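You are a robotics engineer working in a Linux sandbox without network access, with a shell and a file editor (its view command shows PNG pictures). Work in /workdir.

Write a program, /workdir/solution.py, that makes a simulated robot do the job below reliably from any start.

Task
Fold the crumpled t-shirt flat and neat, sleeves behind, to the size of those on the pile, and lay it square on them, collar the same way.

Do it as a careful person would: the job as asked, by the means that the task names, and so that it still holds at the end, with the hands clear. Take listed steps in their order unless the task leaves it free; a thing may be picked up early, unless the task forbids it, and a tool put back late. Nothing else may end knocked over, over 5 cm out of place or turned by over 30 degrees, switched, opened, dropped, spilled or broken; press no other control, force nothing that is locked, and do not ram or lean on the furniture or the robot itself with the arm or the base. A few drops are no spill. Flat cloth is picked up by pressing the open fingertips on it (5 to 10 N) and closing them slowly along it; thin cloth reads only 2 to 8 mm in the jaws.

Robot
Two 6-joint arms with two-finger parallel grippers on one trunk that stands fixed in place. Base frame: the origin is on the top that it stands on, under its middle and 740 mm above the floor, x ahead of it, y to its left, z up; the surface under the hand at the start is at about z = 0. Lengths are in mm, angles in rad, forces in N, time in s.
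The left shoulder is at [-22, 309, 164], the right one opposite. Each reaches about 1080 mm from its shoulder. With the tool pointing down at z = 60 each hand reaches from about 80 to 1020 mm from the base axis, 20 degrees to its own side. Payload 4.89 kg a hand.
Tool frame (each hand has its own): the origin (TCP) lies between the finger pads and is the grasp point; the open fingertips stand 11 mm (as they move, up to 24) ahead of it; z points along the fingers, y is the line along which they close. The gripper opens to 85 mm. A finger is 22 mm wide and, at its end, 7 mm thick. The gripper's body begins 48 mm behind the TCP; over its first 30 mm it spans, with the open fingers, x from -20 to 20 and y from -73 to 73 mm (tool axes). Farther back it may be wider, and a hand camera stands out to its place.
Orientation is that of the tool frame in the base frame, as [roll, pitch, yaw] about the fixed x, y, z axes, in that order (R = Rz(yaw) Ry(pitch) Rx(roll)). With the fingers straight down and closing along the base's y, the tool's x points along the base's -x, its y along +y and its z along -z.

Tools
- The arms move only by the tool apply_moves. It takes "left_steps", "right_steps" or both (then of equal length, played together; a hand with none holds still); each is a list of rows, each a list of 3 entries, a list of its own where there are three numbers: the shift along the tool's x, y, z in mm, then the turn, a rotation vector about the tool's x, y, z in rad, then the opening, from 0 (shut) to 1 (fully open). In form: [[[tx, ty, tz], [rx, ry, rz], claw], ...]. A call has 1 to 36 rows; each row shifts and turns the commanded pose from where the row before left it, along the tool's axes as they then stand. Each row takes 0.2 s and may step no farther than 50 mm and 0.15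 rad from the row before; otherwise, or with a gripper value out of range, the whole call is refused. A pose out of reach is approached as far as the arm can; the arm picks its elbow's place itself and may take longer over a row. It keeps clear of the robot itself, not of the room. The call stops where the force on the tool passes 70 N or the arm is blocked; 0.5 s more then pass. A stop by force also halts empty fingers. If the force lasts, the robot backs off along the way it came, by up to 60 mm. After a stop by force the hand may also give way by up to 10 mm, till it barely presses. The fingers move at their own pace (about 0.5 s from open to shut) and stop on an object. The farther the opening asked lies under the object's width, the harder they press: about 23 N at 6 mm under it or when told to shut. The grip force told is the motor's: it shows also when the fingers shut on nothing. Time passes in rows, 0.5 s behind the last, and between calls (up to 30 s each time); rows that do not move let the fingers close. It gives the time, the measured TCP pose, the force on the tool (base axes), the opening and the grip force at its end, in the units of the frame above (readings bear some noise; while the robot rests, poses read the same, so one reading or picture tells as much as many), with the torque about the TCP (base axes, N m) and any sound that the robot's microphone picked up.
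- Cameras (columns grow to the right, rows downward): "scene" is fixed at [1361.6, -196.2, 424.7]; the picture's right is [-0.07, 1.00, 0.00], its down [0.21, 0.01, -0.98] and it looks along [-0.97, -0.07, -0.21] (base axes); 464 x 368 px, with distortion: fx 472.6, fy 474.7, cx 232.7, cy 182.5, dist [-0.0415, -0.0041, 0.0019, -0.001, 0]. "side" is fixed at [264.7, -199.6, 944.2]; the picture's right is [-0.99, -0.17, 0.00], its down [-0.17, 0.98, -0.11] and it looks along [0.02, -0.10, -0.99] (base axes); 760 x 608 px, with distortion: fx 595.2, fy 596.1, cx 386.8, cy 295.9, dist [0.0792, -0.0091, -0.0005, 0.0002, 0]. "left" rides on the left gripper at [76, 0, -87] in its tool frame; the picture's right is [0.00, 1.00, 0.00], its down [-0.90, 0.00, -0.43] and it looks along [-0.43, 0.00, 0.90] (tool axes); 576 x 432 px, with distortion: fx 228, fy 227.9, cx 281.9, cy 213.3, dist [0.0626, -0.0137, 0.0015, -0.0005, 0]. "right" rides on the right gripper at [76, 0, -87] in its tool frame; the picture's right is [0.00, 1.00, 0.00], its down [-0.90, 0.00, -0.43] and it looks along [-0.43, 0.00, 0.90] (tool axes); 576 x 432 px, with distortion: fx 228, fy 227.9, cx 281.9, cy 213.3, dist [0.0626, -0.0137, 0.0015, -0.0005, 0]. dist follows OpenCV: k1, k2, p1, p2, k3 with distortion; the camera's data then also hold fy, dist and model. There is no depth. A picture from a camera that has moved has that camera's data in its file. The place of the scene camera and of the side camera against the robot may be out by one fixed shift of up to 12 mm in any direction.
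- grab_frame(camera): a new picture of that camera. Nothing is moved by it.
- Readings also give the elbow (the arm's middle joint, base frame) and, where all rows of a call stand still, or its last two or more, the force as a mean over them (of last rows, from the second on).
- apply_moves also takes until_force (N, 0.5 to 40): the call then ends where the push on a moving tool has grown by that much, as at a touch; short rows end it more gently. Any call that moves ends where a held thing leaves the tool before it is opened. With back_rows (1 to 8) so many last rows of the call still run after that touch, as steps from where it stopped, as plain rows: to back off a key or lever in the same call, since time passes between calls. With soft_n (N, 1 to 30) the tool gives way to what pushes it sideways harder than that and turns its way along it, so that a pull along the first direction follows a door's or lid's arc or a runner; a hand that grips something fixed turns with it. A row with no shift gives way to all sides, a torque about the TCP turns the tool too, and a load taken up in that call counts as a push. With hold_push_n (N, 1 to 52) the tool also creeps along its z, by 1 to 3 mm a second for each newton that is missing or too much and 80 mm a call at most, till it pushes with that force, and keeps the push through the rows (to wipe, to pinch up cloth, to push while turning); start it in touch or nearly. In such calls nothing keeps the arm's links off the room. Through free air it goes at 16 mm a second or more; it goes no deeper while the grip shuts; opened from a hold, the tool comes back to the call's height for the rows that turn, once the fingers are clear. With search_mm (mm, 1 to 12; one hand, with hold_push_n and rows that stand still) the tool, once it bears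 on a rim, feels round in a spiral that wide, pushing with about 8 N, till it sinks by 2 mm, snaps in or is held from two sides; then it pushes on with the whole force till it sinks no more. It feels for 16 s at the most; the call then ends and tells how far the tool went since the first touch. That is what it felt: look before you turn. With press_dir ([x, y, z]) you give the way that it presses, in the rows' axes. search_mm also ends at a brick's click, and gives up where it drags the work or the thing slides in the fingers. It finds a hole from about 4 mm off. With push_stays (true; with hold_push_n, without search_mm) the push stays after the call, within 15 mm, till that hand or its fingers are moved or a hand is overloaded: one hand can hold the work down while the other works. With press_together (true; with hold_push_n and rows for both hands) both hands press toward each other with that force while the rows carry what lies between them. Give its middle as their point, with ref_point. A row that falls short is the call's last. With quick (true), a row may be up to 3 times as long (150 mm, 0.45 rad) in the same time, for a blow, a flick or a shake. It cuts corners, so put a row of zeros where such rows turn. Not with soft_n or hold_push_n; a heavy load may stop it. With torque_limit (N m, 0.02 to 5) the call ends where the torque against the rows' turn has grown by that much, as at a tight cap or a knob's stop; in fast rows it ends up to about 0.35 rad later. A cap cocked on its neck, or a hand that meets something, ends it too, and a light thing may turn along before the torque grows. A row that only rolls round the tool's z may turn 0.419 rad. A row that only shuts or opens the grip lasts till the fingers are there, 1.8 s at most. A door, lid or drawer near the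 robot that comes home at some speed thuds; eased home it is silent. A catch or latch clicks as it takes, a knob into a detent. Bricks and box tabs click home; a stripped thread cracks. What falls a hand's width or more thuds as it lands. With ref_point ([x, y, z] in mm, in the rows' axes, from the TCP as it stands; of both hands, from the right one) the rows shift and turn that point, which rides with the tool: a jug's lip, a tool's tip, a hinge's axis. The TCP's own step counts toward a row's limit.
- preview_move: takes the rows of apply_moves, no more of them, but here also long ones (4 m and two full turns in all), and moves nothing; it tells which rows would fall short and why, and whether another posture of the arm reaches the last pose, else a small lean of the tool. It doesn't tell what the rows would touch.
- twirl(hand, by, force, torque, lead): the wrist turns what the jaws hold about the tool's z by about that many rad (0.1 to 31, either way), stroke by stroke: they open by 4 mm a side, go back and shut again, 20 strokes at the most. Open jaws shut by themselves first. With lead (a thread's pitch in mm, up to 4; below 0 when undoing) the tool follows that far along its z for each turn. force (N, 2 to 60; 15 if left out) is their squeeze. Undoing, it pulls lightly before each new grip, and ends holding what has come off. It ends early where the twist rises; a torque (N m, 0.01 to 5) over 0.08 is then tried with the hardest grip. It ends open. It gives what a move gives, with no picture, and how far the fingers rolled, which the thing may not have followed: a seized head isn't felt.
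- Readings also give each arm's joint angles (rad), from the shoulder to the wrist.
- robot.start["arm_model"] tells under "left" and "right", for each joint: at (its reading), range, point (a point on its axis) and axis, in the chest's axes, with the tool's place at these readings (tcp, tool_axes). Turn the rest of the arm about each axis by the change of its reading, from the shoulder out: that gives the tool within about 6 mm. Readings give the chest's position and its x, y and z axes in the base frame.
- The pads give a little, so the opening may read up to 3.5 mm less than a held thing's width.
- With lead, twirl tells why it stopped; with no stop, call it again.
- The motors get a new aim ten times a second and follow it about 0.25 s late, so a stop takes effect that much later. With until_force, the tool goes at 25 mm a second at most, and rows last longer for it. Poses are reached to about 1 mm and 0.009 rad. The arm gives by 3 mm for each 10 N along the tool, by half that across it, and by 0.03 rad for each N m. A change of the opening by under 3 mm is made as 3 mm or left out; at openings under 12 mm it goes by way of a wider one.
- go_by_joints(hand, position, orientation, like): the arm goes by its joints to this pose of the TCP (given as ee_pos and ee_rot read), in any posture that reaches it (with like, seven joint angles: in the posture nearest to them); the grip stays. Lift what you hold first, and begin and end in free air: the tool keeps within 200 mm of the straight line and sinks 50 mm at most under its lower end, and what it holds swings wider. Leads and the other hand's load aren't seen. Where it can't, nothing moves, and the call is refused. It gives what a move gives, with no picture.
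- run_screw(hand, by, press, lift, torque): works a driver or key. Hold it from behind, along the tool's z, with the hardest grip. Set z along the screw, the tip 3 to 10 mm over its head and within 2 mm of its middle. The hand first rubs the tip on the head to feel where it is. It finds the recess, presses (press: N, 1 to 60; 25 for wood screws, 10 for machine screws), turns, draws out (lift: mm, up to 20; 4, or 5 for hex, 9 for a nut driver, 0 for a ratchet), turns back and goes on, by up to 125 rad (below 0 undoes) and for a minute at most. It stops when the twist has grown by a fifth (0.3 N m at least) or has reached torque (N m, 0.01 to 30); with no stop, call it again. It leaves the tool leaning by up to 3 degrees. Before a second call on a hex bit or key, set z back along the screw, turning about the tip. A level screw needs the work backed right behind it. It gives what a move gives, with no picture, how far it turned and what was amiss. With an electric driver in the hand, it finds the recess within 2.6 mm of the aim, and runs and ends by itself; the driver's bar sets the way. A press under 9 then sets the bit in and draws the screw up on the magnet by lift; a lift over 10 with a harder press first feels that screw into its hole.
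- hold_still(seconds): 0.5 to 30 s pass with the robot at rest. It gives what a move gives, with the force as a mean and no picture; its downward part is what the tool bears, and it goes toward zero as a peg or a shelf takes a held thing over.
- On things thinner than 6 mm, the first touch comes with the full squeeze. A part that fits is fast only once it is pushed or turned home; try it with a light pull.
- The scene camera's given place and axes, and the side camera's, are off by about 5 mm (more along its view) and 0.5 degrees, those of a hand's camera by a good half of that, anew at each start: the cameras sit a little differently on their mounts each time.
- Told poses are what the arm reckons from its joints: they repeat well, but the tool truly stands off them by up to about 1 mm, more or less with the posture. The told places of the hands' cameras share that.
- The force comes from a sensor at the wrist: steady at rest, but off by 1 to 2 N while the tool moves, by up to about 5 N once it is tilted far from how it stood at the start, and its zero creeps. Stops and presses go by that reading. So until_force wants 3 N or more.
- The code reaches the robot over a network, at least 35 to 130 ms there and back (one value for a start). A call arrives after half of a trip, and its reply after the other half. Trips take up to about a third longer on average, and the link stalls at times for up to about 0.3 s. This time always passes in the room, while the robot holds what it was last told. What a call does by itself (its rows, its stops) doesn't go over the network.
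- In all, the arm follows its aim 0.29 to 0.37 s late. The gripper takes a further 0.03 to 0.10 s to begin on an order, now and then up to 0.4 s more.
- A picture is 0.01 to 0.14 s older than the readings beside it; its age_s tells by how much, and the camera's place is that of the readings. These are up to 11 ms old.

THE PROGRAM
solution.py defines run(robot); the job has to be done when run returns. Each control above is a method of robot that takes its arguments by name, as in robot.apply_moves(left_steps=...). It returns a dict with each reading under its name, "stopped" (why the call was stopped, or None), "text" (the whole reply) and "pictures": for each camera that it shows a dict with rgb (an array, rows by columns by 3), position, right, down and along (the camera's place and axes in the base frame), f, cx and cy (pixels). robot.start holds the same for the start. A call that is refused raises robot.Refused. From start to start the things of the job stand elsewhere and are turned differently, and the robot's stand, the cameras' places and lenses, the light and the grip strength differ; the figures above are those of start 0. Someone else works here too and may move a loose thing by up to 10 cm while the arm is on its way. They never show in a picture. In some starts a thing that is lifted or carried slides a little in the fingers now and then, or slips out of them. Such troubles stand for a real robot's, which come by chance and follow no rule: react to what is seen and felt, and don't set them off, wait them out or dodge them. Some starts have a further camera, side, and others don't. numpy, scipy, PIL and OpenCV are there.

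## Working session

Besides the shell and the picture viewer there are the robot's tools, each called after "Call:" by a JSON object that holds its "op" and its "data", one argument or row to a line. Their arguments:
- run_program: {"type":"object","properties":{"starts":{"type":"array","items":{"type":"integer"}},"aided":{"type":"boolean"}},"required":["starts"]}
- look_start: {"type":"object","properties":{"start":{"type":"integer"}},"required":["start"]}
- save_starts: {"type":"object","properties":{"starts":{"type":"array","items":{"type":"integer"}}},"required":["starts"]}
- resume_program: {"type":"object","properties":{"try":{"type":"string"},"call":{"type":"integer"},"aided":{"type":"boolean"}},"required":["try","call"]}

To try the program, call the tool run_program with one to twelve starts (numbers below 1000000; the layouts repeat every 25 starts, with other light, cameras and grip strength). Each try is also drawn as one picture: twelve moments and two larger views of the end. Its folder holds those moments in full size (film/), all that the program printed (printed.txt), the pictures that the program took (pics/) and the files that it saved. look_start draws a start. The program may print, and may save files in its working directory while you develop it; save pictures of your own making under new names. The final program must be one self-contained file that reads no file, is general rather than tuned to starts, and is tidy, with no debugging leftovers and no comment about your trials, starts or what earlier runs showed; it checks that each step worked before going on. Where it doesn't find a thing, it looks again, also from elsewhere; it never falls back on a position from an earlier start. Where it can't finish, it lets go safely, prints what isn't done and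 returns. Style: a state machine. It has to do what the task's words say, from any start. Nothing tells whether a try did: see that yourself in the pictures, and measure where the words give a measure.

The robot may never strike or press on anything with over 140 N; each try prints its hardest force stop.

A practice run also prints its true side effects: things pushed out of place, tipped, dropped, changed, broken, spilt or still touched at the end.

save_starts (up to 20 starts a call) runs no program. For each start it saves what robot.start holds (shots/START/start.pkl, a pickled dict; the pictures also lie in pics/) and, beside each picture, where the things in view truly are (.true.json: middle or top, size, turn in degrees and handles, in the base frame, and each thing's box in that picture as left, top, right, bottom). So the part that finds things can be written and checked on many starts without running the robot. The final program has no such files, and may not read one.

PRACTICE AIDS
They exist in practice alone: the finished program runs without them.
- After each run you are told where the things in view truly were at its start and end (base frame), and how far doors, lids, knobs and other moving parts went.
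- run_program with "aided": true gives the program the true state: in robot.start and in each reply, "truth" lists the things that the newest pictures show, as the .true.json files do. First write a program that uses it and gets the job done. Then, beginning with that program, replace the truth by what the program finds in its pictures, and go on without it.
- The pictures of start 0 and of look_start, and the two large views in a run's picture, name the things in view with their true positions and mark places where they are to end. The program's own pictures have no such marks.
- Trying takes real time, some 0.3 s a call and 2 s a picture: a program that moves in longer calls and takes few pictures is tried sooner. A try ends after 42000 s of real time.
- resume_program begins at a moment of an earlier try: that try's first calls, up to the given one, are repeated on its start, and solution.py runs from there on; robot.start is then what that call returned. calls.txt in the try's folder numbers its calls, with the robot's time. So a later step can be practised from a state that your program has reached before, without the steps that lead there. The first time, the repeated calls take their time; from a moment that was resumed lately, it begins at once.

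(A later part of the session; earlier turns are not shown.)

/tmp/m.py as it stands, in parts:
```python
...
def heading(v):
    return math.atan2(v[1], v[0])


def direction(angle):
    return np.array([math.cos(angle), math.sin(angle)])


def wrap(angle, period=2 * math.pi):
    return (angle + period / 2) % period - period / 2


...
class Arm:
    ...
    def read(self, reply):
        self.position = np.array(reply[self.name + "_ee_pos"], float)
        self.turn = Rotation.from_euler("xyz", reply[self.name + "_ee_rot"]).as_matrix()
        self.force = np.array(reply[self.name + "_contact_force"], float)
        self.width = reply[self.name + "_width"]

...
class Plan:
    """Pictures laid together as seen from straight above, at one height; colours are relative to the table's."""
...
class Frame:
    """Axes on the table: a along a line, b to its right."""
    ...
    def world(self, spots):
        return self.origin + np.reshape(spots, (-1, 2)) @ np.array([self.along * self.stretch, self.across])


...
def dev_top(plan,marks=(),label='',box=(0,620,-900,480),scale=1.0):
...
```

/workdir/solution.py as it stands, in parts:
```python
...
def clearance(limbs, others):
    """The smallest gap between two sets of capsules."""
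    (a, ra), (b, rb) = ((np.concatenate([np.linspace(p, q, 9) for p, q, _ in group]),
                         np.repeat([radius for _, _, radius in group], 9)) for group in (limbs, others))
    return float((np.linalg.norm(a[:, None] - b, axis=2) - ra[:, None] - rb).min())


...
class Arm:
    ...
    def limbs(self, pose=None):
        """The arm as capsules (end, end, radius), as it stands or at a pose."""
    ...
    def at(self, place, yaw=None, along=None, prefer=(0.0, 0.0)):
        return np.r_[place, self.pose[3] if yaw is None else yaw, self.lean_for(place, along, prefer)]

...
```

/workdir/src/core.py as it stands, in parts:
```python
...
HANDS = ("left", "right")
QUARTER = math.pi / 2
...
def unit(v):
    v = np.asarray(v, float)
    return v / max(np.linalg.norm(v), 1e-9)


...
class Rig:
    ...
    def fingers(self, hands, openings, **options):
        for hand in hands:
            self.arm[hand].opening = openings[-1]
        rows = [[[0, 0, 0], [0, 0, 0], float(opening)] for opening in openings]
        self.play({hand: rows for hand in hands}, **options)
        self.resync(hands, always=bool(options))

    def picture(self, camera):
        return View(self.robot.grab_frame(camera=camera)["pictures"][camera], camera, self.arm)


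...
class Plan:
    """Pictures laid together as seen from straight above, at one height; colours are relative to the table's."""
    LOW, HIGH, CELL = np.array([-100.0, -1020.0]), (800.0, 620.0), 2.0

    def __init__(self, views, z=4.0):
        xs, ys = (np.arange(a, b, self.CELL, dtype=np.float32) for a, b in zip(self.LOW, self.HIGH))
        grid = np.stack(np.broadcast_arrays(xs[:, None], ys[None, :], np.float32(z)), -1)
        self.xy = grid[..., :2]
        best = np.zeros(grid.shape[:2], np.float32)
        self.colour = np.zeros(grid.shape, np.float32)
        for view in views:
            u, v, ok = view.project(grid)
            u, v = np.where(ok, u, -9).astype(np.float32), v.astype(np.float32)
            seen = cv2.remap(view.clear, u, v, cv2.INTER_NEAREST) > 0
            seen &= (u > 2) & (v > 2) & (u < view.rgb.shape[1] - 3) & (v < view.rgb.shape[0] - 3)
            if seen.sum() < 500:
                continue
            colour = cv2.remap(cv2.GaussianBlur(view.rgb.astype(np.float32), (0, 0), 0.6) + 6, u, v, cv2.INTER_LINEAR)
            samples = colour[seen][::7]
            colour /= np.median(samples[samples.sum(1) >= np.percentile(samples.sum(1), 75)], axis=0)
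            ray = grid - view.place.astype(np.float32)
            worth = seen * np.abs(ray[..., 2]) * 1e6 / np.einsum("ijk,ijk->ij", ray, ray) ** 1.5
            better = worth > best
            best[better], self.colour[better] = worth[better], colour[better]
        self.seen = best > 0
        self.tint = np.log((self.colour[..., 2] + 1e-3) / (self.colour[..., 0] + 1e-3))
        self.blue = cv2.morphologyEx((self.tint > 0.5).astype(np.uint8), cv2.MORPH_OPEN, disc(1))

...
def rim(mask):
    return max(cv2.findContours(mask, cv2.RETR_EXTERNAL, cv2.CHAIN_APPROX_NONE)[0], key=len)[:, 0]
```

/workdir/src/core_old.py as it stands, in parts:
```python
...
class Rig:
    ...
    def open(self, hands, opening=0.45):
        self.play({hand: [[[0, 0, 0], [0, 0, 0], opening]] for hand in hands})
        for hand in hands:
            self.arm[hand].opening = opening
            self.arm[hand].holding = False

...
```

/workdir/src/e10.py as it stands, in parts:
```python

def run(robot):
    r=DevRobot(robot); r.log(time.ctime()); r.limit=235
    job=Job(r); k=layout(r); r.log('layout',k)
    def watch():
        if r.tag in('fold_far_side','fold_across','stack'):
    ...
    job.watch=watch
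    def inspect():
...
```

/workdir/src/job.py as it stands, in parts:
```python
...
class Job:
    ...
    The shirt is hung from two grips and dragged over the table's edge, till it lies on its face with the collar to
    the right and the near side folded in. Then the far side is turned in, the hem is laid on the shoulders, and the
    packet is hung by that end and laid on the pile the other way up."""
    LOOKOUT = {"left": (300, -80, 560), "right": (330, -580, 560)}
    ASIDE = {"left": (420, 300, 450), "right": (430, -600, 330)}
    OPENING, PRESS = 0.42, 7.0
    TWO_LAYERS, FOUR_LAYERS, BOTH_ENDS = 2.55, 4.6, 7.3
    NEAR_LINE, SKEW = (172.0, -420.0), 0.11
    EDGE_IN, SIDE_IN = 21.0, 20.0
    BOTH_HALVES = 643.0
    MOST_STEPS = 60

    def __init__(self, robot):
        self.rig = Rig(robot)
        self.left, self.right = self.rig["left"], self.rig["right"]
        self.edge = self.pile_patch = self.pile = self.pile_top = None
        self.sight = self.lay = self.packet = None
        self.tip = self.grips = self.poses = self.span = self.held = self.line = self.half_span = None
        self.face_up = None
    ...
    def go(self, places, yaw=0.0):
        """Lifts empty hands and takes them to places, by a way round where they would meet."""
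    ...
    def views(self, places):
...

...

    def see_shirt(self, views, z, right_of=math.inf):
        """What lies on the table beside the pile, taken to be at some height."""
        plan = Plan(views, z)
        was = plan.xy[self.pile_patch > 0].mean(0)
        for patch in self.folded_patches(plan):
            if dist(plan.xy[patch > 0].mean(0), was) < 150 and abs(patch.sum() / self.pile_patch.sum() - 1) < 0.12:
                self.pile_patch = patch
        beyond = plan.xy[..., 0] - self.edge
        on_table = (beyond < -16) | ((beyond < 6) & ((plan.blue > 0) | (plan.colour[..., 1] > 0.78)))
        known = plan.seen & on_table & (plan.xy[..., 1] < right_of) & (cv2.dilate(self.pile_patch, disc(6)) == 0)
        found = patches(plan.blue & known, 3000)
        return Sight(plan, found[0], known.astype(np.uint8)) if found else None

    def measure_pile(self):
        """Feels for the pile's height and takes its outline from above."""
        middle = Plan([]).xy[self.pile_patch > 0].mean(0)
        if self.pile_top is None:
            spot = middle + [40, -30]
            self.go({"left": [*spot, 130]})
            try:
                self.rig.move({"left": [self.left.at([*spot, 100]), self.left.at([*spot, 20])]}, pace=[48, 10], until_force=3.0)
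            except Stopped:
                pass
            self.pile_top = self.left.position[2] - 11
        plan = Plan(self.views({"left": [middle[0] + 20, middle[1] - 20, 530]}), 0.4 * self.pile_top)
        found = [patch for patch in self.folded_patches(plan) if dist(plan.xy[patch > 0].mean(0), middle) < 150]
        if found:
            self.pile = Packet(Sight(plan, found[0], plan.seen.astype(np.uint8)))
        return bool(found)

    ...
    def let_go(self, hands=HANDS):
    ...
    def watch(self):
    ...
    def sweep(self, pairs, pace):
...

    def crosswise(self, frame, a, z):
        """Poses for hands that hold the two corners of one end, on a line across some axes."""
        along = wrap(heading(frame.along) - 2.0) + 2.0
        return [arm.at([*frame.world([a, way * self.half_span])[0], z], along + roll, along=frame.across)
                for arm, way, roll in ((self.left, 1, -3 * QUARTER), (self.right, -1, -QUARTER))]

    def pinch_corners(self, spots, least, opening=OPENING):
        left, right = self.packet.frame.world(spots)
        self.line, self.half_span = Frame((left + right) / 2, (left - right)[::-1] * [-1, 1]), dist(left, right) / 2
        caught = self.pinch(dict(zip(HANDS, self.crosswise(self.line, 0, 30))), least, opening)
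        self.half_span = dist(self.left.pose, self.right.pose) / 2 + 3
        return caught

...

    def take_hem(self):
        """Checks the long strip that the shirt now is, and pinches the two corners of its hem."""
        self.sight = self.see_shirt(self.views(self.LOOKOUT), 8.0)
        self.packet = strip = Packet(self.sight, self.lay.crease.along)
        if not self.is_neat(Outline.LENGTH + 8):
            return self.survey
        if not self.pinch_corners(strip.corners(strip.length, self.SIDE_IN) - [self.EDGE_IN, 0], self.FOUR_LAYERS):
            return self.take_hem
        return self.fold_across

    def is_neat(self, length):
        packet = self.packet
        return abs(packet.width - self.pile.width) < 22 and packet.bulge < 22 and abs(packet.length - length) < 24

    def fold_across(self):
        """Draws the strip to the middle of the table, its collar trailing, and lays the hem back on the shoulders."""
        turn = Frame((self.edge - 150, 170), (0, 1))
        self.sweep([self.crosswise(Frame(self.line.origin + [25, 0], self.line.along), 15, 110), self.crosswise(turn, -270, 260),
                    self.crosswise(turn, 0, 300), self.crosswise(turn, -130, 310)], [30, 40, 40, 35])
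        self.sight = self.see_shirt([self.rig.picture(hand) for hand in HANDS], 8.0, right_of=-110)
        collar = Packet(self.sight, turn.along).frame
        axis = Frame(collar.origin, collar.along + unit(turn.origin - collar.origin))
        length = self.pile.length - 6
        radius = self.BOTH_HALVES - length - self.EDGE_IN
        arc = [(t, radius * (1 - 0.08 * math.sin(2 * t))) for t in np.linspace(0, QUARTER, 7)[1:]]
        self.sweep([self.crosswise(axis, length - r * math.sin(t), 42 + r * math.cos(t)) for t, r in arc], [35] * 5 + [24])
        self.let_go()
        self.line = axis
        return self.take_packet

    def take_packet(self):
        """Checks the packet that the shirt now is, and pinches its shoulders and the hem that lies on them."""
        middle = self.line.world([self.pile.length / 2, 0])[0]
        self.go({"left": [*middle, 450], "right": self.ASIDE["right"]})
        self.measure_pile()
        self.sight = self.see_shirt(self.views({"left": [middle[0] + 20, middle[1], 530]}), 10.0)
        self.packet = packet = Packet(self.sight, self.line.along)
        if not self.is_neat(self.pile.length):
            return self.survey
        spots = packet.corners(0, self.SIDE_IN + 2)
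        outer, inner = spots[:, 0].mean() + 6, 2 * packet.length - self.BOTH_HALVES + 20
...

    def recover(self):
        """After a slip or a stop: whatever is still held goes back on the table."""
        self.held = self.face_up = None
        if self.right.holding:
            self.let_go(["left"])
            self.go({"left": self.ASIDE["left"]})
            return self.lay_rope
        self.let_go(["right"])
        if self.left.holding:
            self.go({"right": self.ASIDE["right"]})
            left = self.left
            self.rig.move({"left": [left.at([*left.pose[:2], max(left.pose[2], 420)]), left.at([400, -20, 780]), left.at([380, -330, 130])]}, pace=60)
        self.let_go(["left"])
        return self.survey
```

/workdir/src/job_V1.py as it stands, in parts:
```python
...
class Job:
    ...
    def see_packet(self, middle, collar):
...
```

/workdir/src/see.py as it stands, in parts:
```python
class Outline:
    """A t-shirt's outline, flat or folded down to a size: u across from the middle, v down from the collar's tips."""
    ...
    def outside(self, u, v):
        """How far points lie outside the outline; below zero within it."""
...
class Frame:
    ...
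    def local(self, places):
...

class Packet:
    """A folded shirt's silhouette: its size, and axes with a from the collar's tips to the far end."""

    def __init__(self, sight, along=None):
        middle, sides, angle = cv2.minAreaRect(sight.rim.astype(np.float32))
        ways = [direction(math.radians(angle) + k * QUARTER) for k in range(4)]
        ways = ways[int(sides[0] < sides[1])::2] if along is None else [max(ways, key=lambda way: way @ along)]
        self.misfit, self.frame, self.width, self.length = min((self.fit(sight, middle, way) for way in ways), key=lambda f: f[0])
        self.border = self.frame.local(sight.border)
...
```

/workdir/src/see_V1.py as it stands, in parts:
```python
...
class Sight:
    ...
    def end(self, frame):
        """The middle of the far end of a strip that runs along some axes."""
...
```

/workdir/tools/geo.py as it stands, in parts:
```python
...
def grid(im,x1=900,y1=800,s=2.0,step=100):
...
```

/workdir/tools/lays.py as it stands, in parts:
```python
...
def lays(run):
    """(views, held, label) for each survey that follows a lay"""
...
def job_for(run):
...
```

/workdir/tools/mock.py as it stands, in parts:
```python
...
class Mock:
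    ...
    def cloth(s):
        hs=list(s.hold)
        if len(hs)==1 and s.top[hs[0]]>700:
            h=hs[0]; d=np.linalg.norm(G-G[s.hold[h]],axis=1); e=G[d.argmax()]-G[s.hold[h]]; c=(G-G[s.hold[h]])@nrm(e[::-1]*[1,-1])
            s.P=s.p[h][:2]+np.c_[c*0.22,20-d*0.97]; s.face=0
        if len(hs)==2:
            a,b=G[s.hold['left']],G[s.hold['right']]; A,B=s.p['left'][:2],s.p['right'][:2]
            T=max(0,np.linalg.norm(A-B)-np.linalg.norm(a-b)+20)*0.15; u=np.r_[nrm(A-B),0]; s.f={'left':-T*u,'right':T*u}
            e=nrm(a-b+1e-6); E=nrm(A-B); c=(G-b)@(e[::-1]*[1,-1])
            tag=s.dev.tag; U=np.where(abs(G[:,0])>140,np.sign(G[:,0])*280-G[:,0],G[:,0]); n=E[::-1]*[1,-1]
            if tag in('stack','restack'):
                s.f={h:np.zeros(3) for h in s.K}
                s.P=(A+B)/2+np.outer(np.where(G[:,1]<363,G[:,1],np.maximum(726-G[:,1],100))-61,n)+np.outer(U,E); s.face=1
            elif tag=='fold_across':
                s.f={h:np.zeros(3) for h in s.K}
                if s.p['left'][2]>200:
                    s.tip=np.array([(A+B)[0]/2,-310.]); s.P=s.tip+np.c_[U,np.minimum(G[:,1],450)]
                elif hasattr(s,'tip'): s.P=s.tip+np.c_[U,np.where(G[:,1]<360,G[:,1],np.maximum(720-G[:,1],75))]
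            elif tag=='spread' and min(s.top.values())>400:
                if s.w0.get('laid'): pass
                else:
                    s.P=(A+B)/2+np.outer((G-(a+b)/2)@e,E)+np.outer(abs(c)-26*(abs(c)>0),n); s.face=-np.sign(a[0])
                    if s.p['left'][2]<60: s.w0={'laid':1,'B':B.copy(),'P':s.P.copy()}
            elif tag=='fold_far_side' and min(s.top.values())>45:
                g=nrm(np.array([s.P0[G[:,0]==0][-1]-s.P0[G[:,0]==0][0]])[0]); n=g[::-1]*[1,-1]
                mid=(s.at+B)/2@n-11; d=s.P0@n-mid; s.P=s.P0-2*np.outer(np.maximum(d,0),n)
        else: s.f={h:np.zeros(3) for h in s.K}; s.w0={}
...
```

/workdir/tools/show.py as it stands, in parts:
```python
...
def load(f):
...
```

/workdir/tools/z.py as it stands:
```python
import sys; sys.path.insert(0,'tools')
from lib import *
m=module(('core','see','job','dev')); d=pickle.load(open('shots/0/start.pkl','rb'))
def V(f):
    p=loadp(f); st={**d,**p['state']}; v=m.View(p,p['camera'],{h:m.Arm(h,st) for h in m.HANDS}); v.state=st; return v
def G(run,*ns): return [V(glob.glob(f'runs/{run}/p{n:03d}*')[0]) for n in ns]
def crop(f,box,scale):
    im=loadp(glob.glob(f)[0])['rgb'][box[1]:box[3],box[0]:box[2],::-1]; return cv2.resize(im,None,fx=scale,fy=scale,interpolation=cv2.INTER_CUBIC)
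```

View /workdir/view/a.png

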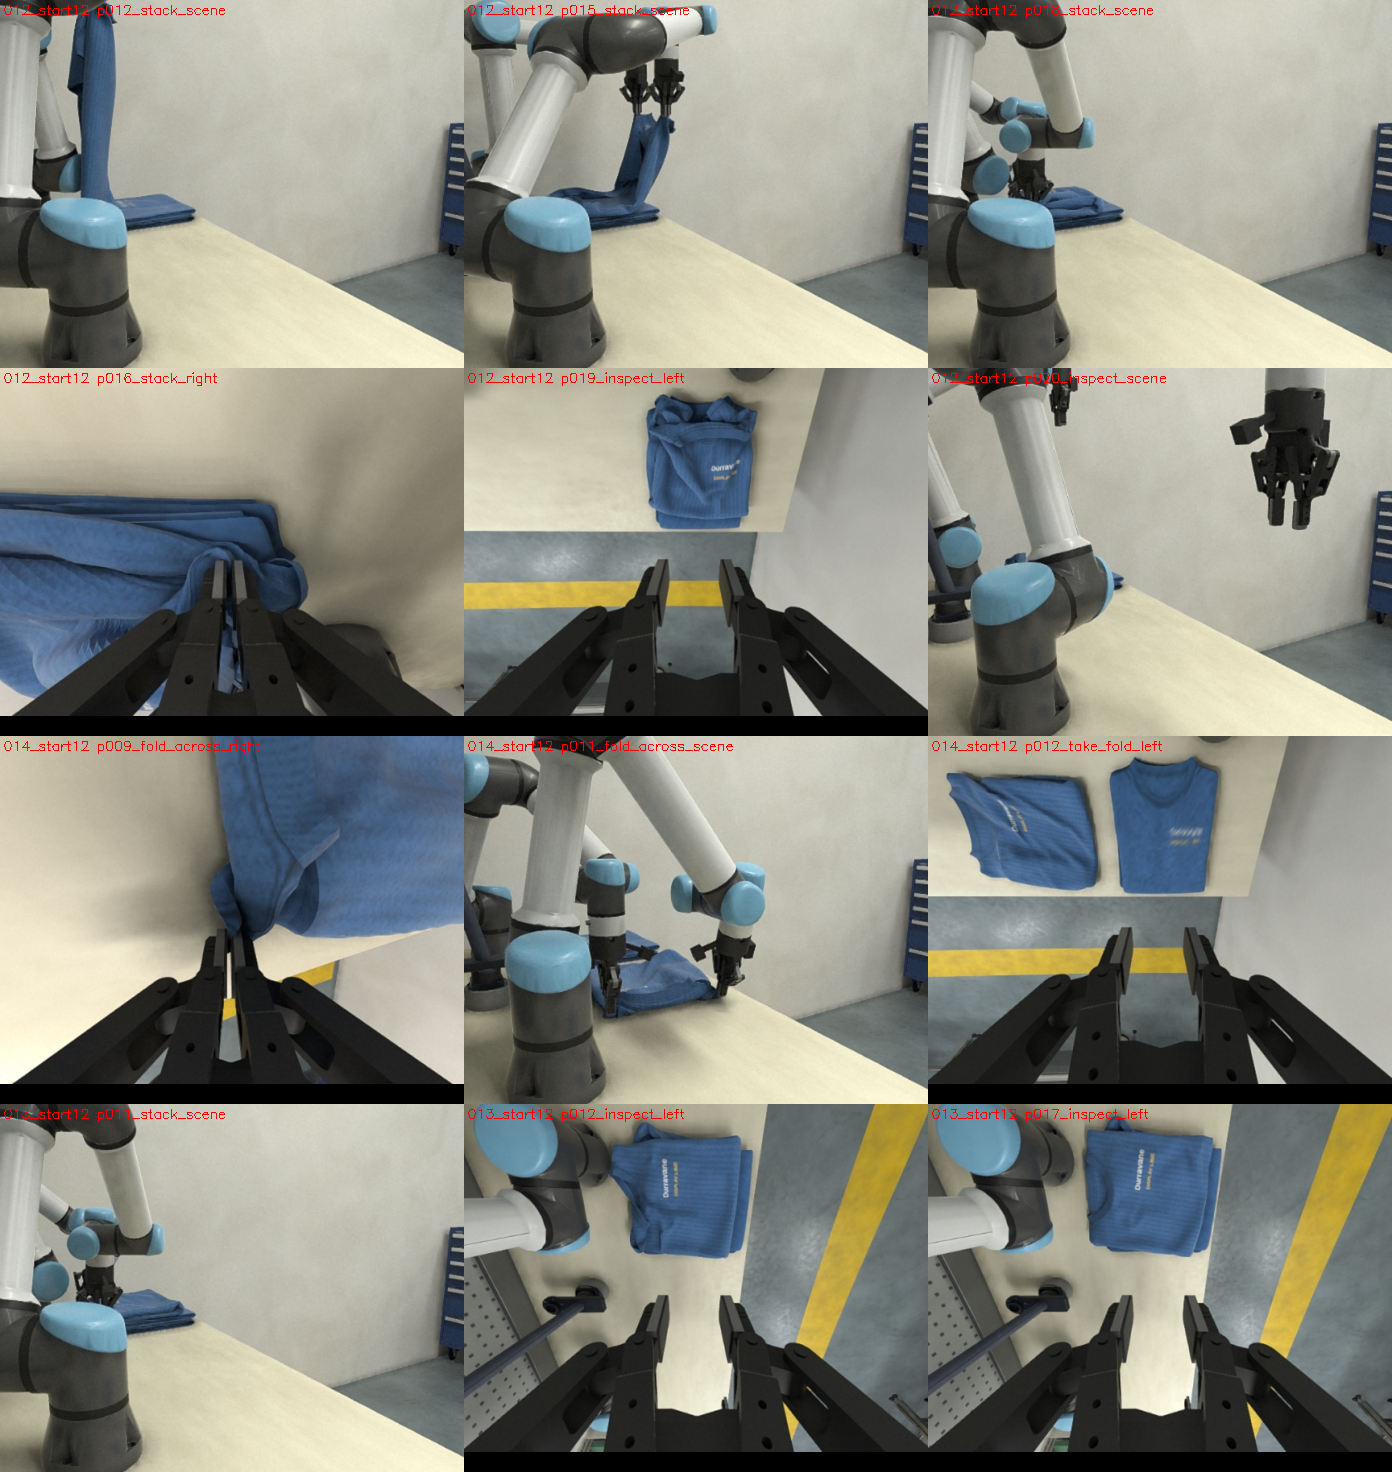

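```bash
cd /workdir; cat > /tmp/t.py <<'EOF'
exec(open('tools/z.py').read())
ims=[]
for run in ('016_start13','016_start14','016_start16'):
    v=G(run,3)[0]
    p=m.Plan([v],30.0); mk=[]
    for c,yaw,col in (((347,294),91,(0,255,0)),((329,289),89,(0,0,255))):
        fr=m.Frame(c,m.direction(np.radians(yaw-90))); w,l=286,372
        mk.append((fr.world([(-l/2,-w/2),(l/2,-w/2),(l/2,w/2),(-l/2,w/2)]),col))
    y=294
    ims.append(cv2.resize(m.dev_top(p,mk,run,box=(120,580,y//2*2-190,y//2*2+190)),None,fx=2.5,fy=2.5,interpolation=cv2.INTER_CUBIC))
cv2.imwrite('view/a.png',np.hstack(ims))
EOF
python /tmp/t.py
```

```text
(no output)
```

View /workdir/view/a.png

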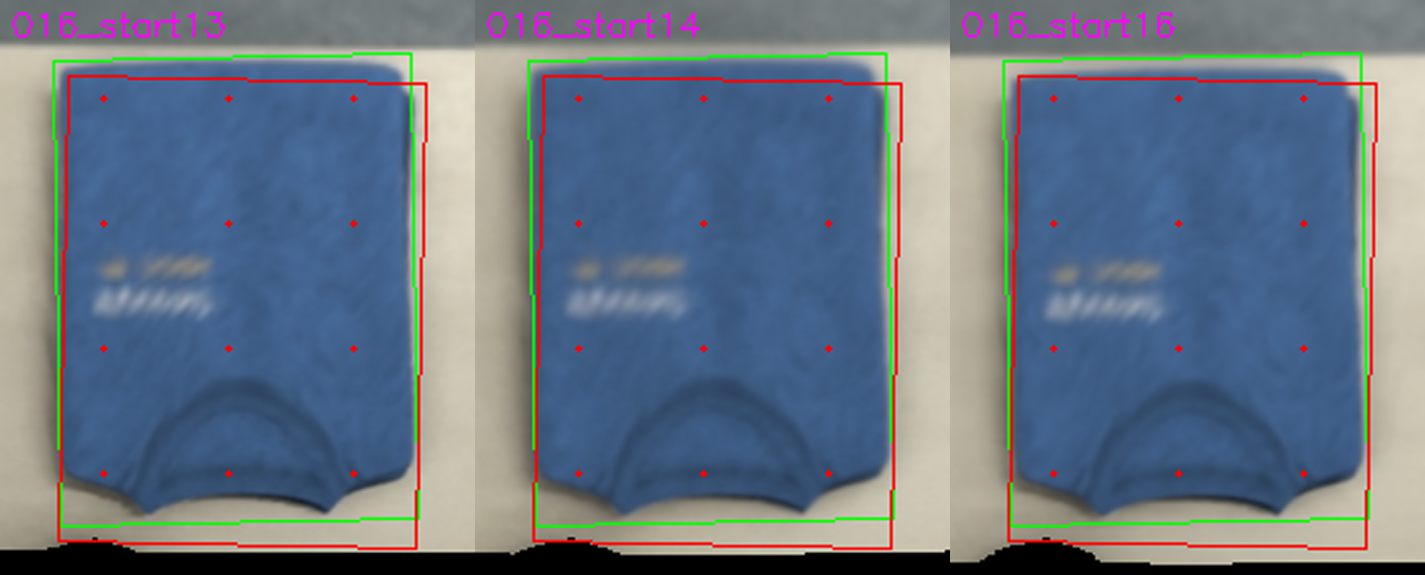

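```bash
cd /workdir; python - <<'EOF'
s=open('src/core.py').read()
s=s.replace("""            if seen.sum() < 500:
                continue
""","""            near = seen & (grid[..., 0] < self.WORK)
            if near.sum() < 500:
                continue
""").replace("samples = colour[seen][::7]","samples = colour[near][::7]").replace("LOW, HIGH, CELL = np.array([-100.0, -1020.0]), (800.0, 620.0), 2.0","LOW, HIGH, CELL, WORK = np.array([-100.0, -1020.0]), (800.0, 620.0), 2.0, 530.0")
open('src/core.py','w').write(s)

s=open('src/see.py').read()
a=s.index("class Packet:")
s=s[:a]+'''def median(values, otherwise):
    return float(np.median(values)) if len(values) else otherwise


class Packet:
    """A folded shirt's silhouette: its size, and axes with a from the collar's tips to the far end."""

    def __init__(self, sight, along=None):
        middle, sides, angle = cv2.minAreaRect(sight.rim.astype(np.float32))
        ways = [direction(math.radians(angle) + k * QUARTER) for k in range(4)]
        ways = ways[int(sides[0] < sides[1])::2] if along is None else [max(ways, key=lambda way: way @ along)]
        border = sight.border if len(sight.border) > 50 else sight.rim
        self.misfit, self.frame, self.width, self.length = min((self.fit(border, middle, way) for way in ways), key=lambda f: f[0])
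        self.border = self.frame.local(border)
        a, b = self.border.T
        self.bulge = float(max(np.abs(b).max() - self.width / 2, a.max() - self.length, -a.min()))

    @property
    def middle(self):
        return self.frame.world([self.length / 2, 0])[0]

    def corners(self, end, inset):
        """The two spots on one end's edge that lie so far in from the sides, the one at +b first."""
        spots = []
        for way in (1, -1):
            a, b = self.border.T * np.array([[1], [way]])
            away = np.abs(a - end) - (Outline.top(self.width / 2) if end == 0 else 0)
            across = median(b[(b > self.width / 4) & (away > 20) & (away < 70)], self.width / 2) - inset
            spots.append((median(a[(away < 70) & (np.abs(b - across) < 7)], end or Outline.top(across)), way * across))
        return np.array(spots)

    @staticmethod
    def fit(border, middle, way):
        frame = Frame(middle, way)
        for _ in range(2):
            a, b = frame.local(border).T
            sides = [(side * b > 0.3 * np.ptp(b)) & (a > a.min() + 70) & (a < a.max() - 25) for side in (1, -1)]
            if min(on.sum() for on in sides) < 12:
                return math.inf, frame, 0.0, 0.0
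            lines = [np.polyfit(a[on], b[on], 1) for on in sides]
            slope, offset = np.mean(lines, axis=0)
            frame = Frame(frame.origin + offset * frame.across, frame.along + slope * frame.across)
        width = float(lines[0][1] - lines[1][1])
        a, b = frame.local(border).T
        top = (a < a.min() + 70) & (np.abs(b) < width / 2 - 15)
        shoulders = median(a[top] - [Outline.top(u) for u in b[top]], a.min())
        length = median(a[(a > a.max() - 50) & (np.abs(b) < width / 2 - 25)], a.max()) - shoulders
        frame = Frame(frame.origin + shoulders * frame.along, frame.along)
        a, b = frame.local(border).T
        return float(np.abs(Outline(width, length).outside(b, a)).mean()), frame, width, length
'''
open('src/see.py','w').write(s)

s=open('src/job.py').read()
s=s.replace('''    def see_shirt(self, views, z, right_of=math.inf):
        """What lies on the table beside the pile, taken to be at some height."""''','''    def see_shirt(self, views, z, right_of=math.inf, may_hang=True):
        """What lies on the table beside the pile, taken to be at some height."""''')
s=s.replace('''        known = plan.seen & on_table & (plan''','''        known = plan.seen & (on_table if may_hang else beyond < 25) & (plan''')
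s=s.replace('''    def measure_pile(self):''','''    def see_packet(self, views, z, along, right_of=math.inf):
        self.sight = self.see_shirt(views, z, right_of, may_hang=False)
        self.packet = self.sight and Packet(self.sight, along)
        return self.packet

    def measure_pile(self):''')
a=s.index("    def take_hem(self):"); b=s.index("    def recover(self):")
s=s[:a]+'''    def take_hem(self):
        """Checks the long strip that the shirt now is, and pinches the two corners of its hem."""
        strip = self.see_packet(self.views(self.LOOKOUT), 8.0, self.lay.crease.along)
        if not self.is_neat(Outline.LENGTH + 8):
            return self.survey
        if not self.pinch_corners(strip.corners(strip.length, self.SIDE_IN) - [self.EDGE_IN, 0], self.FOUR_LAYERS):
            return self.take_hem
        return self.fold_across

    def is_neat(self, length):
        packet = self.packet
        return packet and abs(packet.width - self.pile.width) < 22 and packet.bulge < 22 and abs(packet.length - length) < 24

    def fold_across(self):
        """Draws the strip to the middle of the table, its collar trailing, and lays the hem back on the shoulders."""
        turn = Frame((self.edge - 155, 170), (0, 1))
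        self.sweep([self.crosswise(Frame(self.line.origin + [25, 0], self.line.along), 15, 110), self.crosswise(turn, -250, 260),
                    self.crosswise(turn, 0, 300), self.crosswise(turn, -130, 310)], [30, 40, 40, 35])
        upper = self.see_packet([self.rig.picture(hand) for hand in HANDS], 8.0, turn.along, right_of=-110)
        collar = upper.frame if upper and upper.width else Frame(turn.world([-470, -40])[0], turn.along)
        axis = Frame(collar.origin, collar.along + unit(turn.origin - collar.origin))
        length = (self.BOTH_HALVES + self.HEM_AT) / 2
        radius = length - self.HEM_AT - self.EDGE_IN
        arc = [(t, radius * (1 - 0.08 * math.sin(2 * t))) for t in np.linspace(0, QUARTER, 7)[1:]]
        self.sweep([self.crosswise(axis, length - r * math.sin(t), 42 + r * math.cos(t)) for t, r in arc], [35] * 5 + [24])
        self.let_go()
        self.line = axis
        return self.take_packet

    def take_packet(self):
        """Checks the packet that the shirt now is, and pinches its shoulders and the hem that lies on them."""
        middle = self.line.world([self.pile.length / 2, 0])[0]
        self.go({"left": [*middle, 450], "right": self.ASIDE["right"]})
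        self.measure_pile()
        packet = self.see_packet(self.views({"left": [middle[0] + 20, middle[1], 530]}), 10.0, self.line.along)
        if not self.is_neat(self.pile.length):
            return self.survey
        spots = packet.corners(0, self.SIDE_IN) + [self.GAP / 2 + 3, 0]
        self.below_collar = float(spots[:, 0].mean())
        if not self.pinch_corners(spots, self.BOTH_ENDS, self.GAP / 85):
            return self.take_packet
        return self.stack

    def stack(self):
        """Hangs the packet over the pile's far end and lays it down, face up and the collar last."""
        pile, line, top = self.pile, self.line, self.pile_top
        over = Frame(pile.frame.origin, -pile.frame.along)
        hang = self.packet.length - self.below_collar
        fold, high = (pile.length + self.packet.length) / 2, top + hang + 8
        goal = fold - hang + self.RIDGE
        between = Frame((line.world([200, 0])[0] + over.world([-fold, 0])[0]) / 2, line.along + over.along)
        self.sweep([self.crosswise(line, 25, 130), self.crosswise(line, 110, 270), self.crosswise(line, 220, high + 45),
                    self.crosswise(between, 0, high + 45), self.crosswise(over, -fold, high + 40),
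                    self.crosswise(over, -fold - 25, high + 25)], [30, 40, 40, 35, 35, 12])
        self.watch()
        way = ((fold + 25, high), (fold - 25, high - 25), (fold - 80, high - 70), (goal + 45, top + 80), (goal, top + self.DROP))
        self.sweep([self.crosswise(over, -a, z) for a, z in way], [15, 20, 25, 28, 14])
        self.watch()
        self.rig.fingers(HANDS, [0.25])
        if self.WIPE:
            self.sweep([self.crosswise(over, self.WIPE - goal, top + self.DROP)], 12)
        self.watch()
        return self.inspect

    def inspect(self):
        middle = self.pile.middle
        self.go({"left": [middle[0] + 20, middle[1] - 20, 530], "right": [470, -150, 330]})
        self.rig.picture("left")
        return None

'''+s[b:]
s=s.replace("    BOTH_HALVES = 643.0\n","    BOTH_HALVES, HEM_AT, GAP, RIDGE = 643.0, 55.0, 43.0, 27.0\n    DROP, WIPE = 46.0, 45.0\n").replace("EDGE_IN, SIDE_IN = 21.0, 20.0","EDGE_IN, SIDE_IN = 21.0, 17.0")
open('src/job.py','w').write(s)
s=open('tools/mock.py').read()
s=s.replace("np.where(G[:,1]<360,G[:,1],np.maximum(720-G[:,1],75))","np.where(G[:,1]<352,G[:,1],np.maximum(704-G[:,1],55))").replace("s.tip=np.array([(A+B)[0]/2,-310.])","s.tip=np.array([(A+B)[0]/2-25,-300.])")
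open('tools/mock.py','w').write(s)
EOF
cat src/core.py src/see.py src/job.py src/dev.py src/e10.py > solution.py;  python tools/mock.py 1; for n in 1; do cut -c1-200 /tmp/mock$n/log.txt | sed -n '/-- take_hem/,$p' | grep -v " pic "; done
```

```text
  ARMS 117 fold_across (28, 14, [520.0, 170.0, 300.0], [274.0, 170.0, 300.0])
  ARMS 134 take_packet (36, 11, [583.0, -179.0, 130.0], [343.0, -180.0, 130.0])
  ARMS 150 stack (-77, 23, [255.0, 417.0, 85.0], [255.0, 171.0, 85.0])
  ARMS 151 stack (-77, 0, [255.0, 417.0, 85.0], [255.0, 171.0, 85.0])
  ARMS 153 stack (-101, 1, [233.0, 417.0, 85.0], [233.0, 171.0, 85.0])
  ARMS 156 inspect (-82, 0, [210.0, 417.0, 85.0], [210.0, 171.0, 85.0])
start 1 sim time 157
-- take_hem at call 53
#54 [    7] t=104.4 take_hem n=10  L[300 -80 560] w35.7 F[0.0 0.0 0.0] R[330 -580 560] w35.7 F[0.0 0.0 0.0] 
#57 [    8] t=109.2 take_hem n=20  L[435 -159 30] w35.7 F[0.0 0.0 0.0] R[197 -133 30] w35.7 F[0.0 0.0 0.0] 
#58 [    8] t=112.8 take_hem n=9 push L[435 -159 30] w8.0 F[-3.8 0.4 -0.0] R[197 -133 30] w8.0 F[3.8 -0.4 0.0] 
   6 t=112.8 take_hem>fold_across w 273 l 656 bulge 3 mis 1.0 at [[ 284. -451.]] 83.9
-- fold_across at call 58
#59 [    8] t=117.4 fold_across n=19  L[520 40 310] w3.0 F[0.0 0.0 0.0] R[274 40 310] w3.0 F[0.0 0.0 0.0] 
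#62 [    8] t=120.8 fold_across n=13  L[498 -219 42] w3.0 F[0.0 0.0 0.0] R[252 -213 42] w3.0 F[0.0 0.0 0.0] 
#66 [    8] t=121.8 fold_across n=1  L[498 -219 42] w35.7 F[0.0 0.0 0.0] R[252 -213 42] w35.7 F[0.0 0.0 0.0] 
   7 t=121.8 fold_across>take_packet
-- take_packet at call 66
#67 [    8] t=125.6 take_packet n=15  L[378 -110 450] w35.7 F[0.0 0.0 0.0] R[430 -600 330] w35.7 F[0.0 0.0 0.0] 
#68 [    9] t=127.4 take_packet n=5  L[371 289 530] w35.7 F[0.0 0.0 0.0] R[430 -600 330] w35.7 F[0.0 0.0 0.0] 
#70 [    9] t=129.2 take_packet n=5  L[398 -110 530] w35.7 F[0.0 0.0 0.0] R[430 -600 330] w35.7 F[0.0 0.0 0.0] 
#72 [    9] t=133.8 take_packet n=19  L[493 -240 30] w43.0 F[0.0 0.0 0.0] R[253 -240 30] w43.0 F[0.0 0.0 0.0] 
#73 [    9] t=137.6 take_packet n=10 push L[493 -240 30] w8.0 F[-3.4 -0.0 -0.0] R[253 -240 30] w8.0 F[3.4 0.0 0.0] 
   8 t=137.6 take_packet>stack w 273 l 346 bulge 1 mis 0.8 at [[ 373. -121.]] 90.0
   pile [[347. 294.]] 0.0 277 363 top 39.0 edge 552.0
-- stack at call 73
#74 [    9] t=144.4 stack n=30  L[544 417 364] w3.0 F[0.0 0.0 0.0] R[544 171 364] w3.0 F[0.0 0.0 0.0] 
#78 [   10] t=150.0 stack n=24  L[255 417 85] w3.0 F[0.0 0.0 0.0] R[255 171 85] w3.0 F[0.0 0.0 0.0] 
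#82 [   10] t=151.0 stack n=1  L[255 417 85] w21.2 F[0.0 0.0 0.0] R[255 171 85] w21.2 F[0.0 0.0 0.0] 
#83 [   10] t=152.6 stack n=4  L[210 417 85] w21.2 F[0.0 0.0 0.0] R[210 171 85] w21.2 F[0.0 0.0 0.0] 
-- inspect at call 86
#87 [   10] t=156.0 inspect n=13  L[367 274 530] w21.2 F[0.0 0.0 0.0] R[470 -150 330] w21.2 F[0.0 0.0 0.0] 
FINAL {'name': 'blue work t-shirt', 'centre': [304.0, -154.0, 16.0], 'corners': [[496.0, -120.0, 24.0], [286.0, 84.0, 23.0], [175.0, -306.0, 41.0], [419.0, -343.0, 30.0]], 'top_z': 62.0, 'own_corners'
Tue Dec 29 11:54:03 2026
```

```bash
cd /workdir; cat > /tmp/t.py <<'EOF'
exec(open('tools/lays.py').read())
job=job_for('../../tmp/mock1'); rig=job.rig
for h in m.HANDS: rig[h].width=8
job.half_span=123
def back(h,p): return min(min(a[0],b[0])-r for a,b,r in rig[h].limbs(p))
names=['base','sh','upper','elbow','fore','knee','link','wrist','cam','body','fing']
def cl(P):
    A,B=rig['left'].limbs(P[0]),rig['right'].limbs(P[1])
    return min((round(m.clearance([a],[b])),names[i],names[j]) for i,a in enumerate(A) for j,b in enumerate(B))
for py in (294,244):
  over=m.Frame((163,py),(-1,0))
  for a,z in ((280,280),(200,190),(140,118),(92,85),(47,85)):
    P=job.crosswise(over,-a,z); print(py,a,z,'across',P[0][4:].round(2),P[1][4:].round(2),cl(P))
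    for lean in (0.0,0.3,0.5):
        P=[arm.at([*over.world([-a,w*123])[0],z],yaw,along=(1,0),prefer=(-lean,0)) for arm,w,yaw in ((job.left,1,-m.QUARTER),(job.right,-1,m.QUARTER))]
        print('      ',lean,P[0][4:].round(2),P[1][4:].round(2),cl(P),round(back('left',P[0])))
EOF
python /tmp/t.py; grep -n "END_LEAN" runs/012_start12/solution.py | head -3
```

```text
294 280 280 across [0. 0.] [0. 0.] (127, 'link', 'link')
       0.0 [-0.  0.] [-0.  0.] (127, 'link', 'link') -128
       0.3 [-0.3  0. ] [-0.3  0. ] (133, 'link', 'link') -54
       0.5 [-0.5  0. ] [-0.5  0. ] (135, 'link', 'link') -18
294 200 190 across [0. 0.] [0. 0.] (118, 'knee', 'link')
       0.0 [-0.  0.] [-0.  0.] (118, 'knee', 'link') -191
       0.3 [-0.3  0. ] [-0.3  0. ] (128, 'link', 'link') -116
       0.5 [-0.5  0. ] [-0.5  0. ] (133, 'link', 'link') -62
294 140 118 across [-0.16  0.  ] [0. 0.] (62, 'sh', 'body')
       0.0 [-0.16  0.  ] [-0.  0.] (62, 'sh', 'body') -188
       0.3 [-0.3  0. ] [-0.3  0. ] (82, 'sh', 'body') -149
       0.5 [-0.5  0. ] [-0.5  0. ] (100, 'sh', 'body') -90
294 92 85 across [0.   0.96] [0. 0.] (-77, 'wrist', 'wrist')
       0.0 [-0.36  0.  ] [-0.  0.] (30, 'sh', 'body') -166
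       0.3 [-0.36  0.  ] [-0.3  0. ] (41, 'sh', 'body') -166
       0.5 [-0.5  0. ] [-0.5  0. ] (54, 'sh', 'body') -121
294 47 85 across [0.   1.32] [0. 0.] (-82, 'link', 'wrist')
       0.0 [-0.6  0. ] [-0.  0.] (9, 'sh', 'wrist') -142
       0.3 [-0.6  0. ] [-0.3  0. ] (16, 'sh', 'body') -142
       0.5 [-0.6  0. ] [-0.5  0. ] (23, 'sh', 'body') -142
244 280 280 across [0. 0.] [0. 0.] (137, 'link', 'link')
       0.0 [-0.  0.] [-0.  0.] (137, 'link', 'link') -130
       0.3 [-0.3  0. ] [-0.3  0. ] (138, 'link', 'link') -53
       0.5 [-0.5  0. ] [-0.5  0. ] (140, 'link', 'link') -18
244 200 190 across [0. 0.] [0. 0.] (133, 'link', 'link')
       0.0 [-0.  0.] [-0.  0.] (133, 'link', 'link') -198
       0.3 [-0.3  0. ] [-0.3  0. ] (137, 'link', 'link') -117
       0.5 [-0.5  0. ] [-0.5  0. ] (138, 'link', 'link') -61
244 140 118 across [0.  0.4] [0. 0.] (38, 'wrist', 'link')
       0.0 [-0.16  0.  ] [-0.  0.] (108, 'sh', 'body') -197
       0.3 [-0.3  0. ] [-0.3  0. ] (127, 'sh', 'body') -154
       0.5 [-0.5  0. ] [-0.5  0. ] (137, 'link', 'link') -90
244 92 85 across [0.   0.68] [0. 0.] (-26, 'wrist', 'wrist')
       0.0 [-0.36  0.  ] [-0.  0.] (77, 'sh', 'body') -174
       0.3 [-0.36  0.  ] [-0.3  0. ] (88, 'sh', 'body') -174
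       0.5 [-0.5  0. ] [-0.5  0. ] (100, 'sh', 'body') -124
244 47 85 across [0.   0.88] [0. 0.] (-63, 'wrist', 'wrist')
       0.0 [-0.56  0.  ] [-0.  0.] (55, 'sh', 'body') -162
       0.3 [-0.56  0.  ] [-0.3  0. ] (63, 'sh', 'body') -162
       0.5 [-0.56  0.  ] [-0.5  0. ] (70, 'sh', 'body') -162
941:    END_LEAN = (0.0, 0.0)
973:                        (np.array(self.END_LEAN) * t / QUARTER, (0, 0.2 * t / QUARTER)))
```

```bash
cd /workdir; python - <<'EOF'
s=open('src/job.py').read()
a=s.index("    def crosswise("); b=s.index("    def pinch_corners(")
s=s[:a]+'''    def crosswise(self, frame, a, z, lean=0.0):
        """Poses for hands that hold the two corners of one end, on a line across some axes."""
        along = wrap(heading(frame.along) - 2.0) + 2.0
        return [arm.at([*frame.world([a, way * self.half_span])[0], z], along + roll, frame.along if lean else frame.across, lean * frame.along)
                for arm, way, roll in ((self.left, 1, -3 * QUARTER), (self.right, -1, -QUARTER))]

'''+s[b:]
s=s.replace("""        way = ((fold + 25, high), (fold - 25, high - 25), (fold - 80, high - 70), (goal + 45, top + 80), (goal, top + self.DROP))
        self.sweep([self.crosswise(over, -a, z) for a, z in way], [15, 20, 25, 28, 14])
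""","""        way = ((fold + 25, high, 0), (fold - 25, high - 25, 0), (fold - 80, high - 70, 0), (goal + 45, top + 80, 0.2), (goal, top + self.DROP, self.LEAN))
        self.sweep([self.crosswise(over, -a, z, lean) for a, z, lean in way], [15, 20, 25, 28, 14])
""").replace("self.crosswise(over, self.WIPE - goal, top + self.DROP)]","self.crosswise(over, self.WIPE - goal, top + self.DROP, 0.6)]").replace("DROP, WIPE = 46.0, 45.0","DROP, WIPE, LEAN = 46.0, 45.0, 0.4").replace("55.0, 43.0, 27.0","55.0, 43.0, 33.0")
open('src/job.py','w').write(s)
EOF
python tools/show.py 3 464 shots/7/pics/000_{scene,side,left,right}.png shots/32/pics/000_{scene,left}.png 2>&1 || ls shots/7/pics shots/32/pics; python - <<'EOF'
import pickle,json,glob
for n in (0,7,32):
    d=pickle.load(open(f'/workdir/shots/{n}/start.pkl','rb'))
    print(n,d['left_ee_pos'],d['right_ee_pos'],d['left_ee_rot'],d['right_ee_rot'],d['chest position'],[d['arm_model'][h]['point'][0] for h in('left','right')],list(d['pictures']))
    print({t['name']:t['centre'] for f in glob.glob(f'/workdir/shots/{n}/pics/*.true.json') for t in json.load(open(f))['things']})
EOF
```

```text
0 [472.4, -48.7, 283.5] [376.0, -504.1, 266.5] [-3.141, 0.0, 3.136] [3.142, 0.002, -3.14] [-0.1, -0.0, 163.9] [[60.0, 420.0, 0.0], [60.0, -420.0, 0.0]] ['scene', 'right', 'left', 'side']
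{'blue work t-shirt': [309.0, -197.0, 16.0], 'folded blue t-shirt': [347.0, 294.0, 29.0]}
7 [471.7, -52.2, 249.2] [523.0, -575.2, 259.6] [3.142, 0.0, -3.142] [-3.141, 0.002, 3.141] [0.0, 0.1, 164.0] [[60.0, 420.0, 0.0], [60.0, -420.0, 0.0]] ['scene', 'right', 'left', 'side']
{'blue work t-shirt': [241.0, -172.0, 16.0], 'white basket': [590.0, 310.0, 30.0]}
32 [384.4, -59.1, 314.3] [462.3, -566.3, 302.3] [-3.142, 0.0, 3.141] [-3.142, 0.0, -3.14] [0.1, 0.1, 164.0] [[60.0, 420.0, 0.0], [60.0, -420.0, 0.0]] ['scene', 'right', 'left', 'side']
{'blue work t-shirt': [241.0, -172.0, 16.0], 'folded blue t-shirt': [171.0, -689.0, 9.0]}
```

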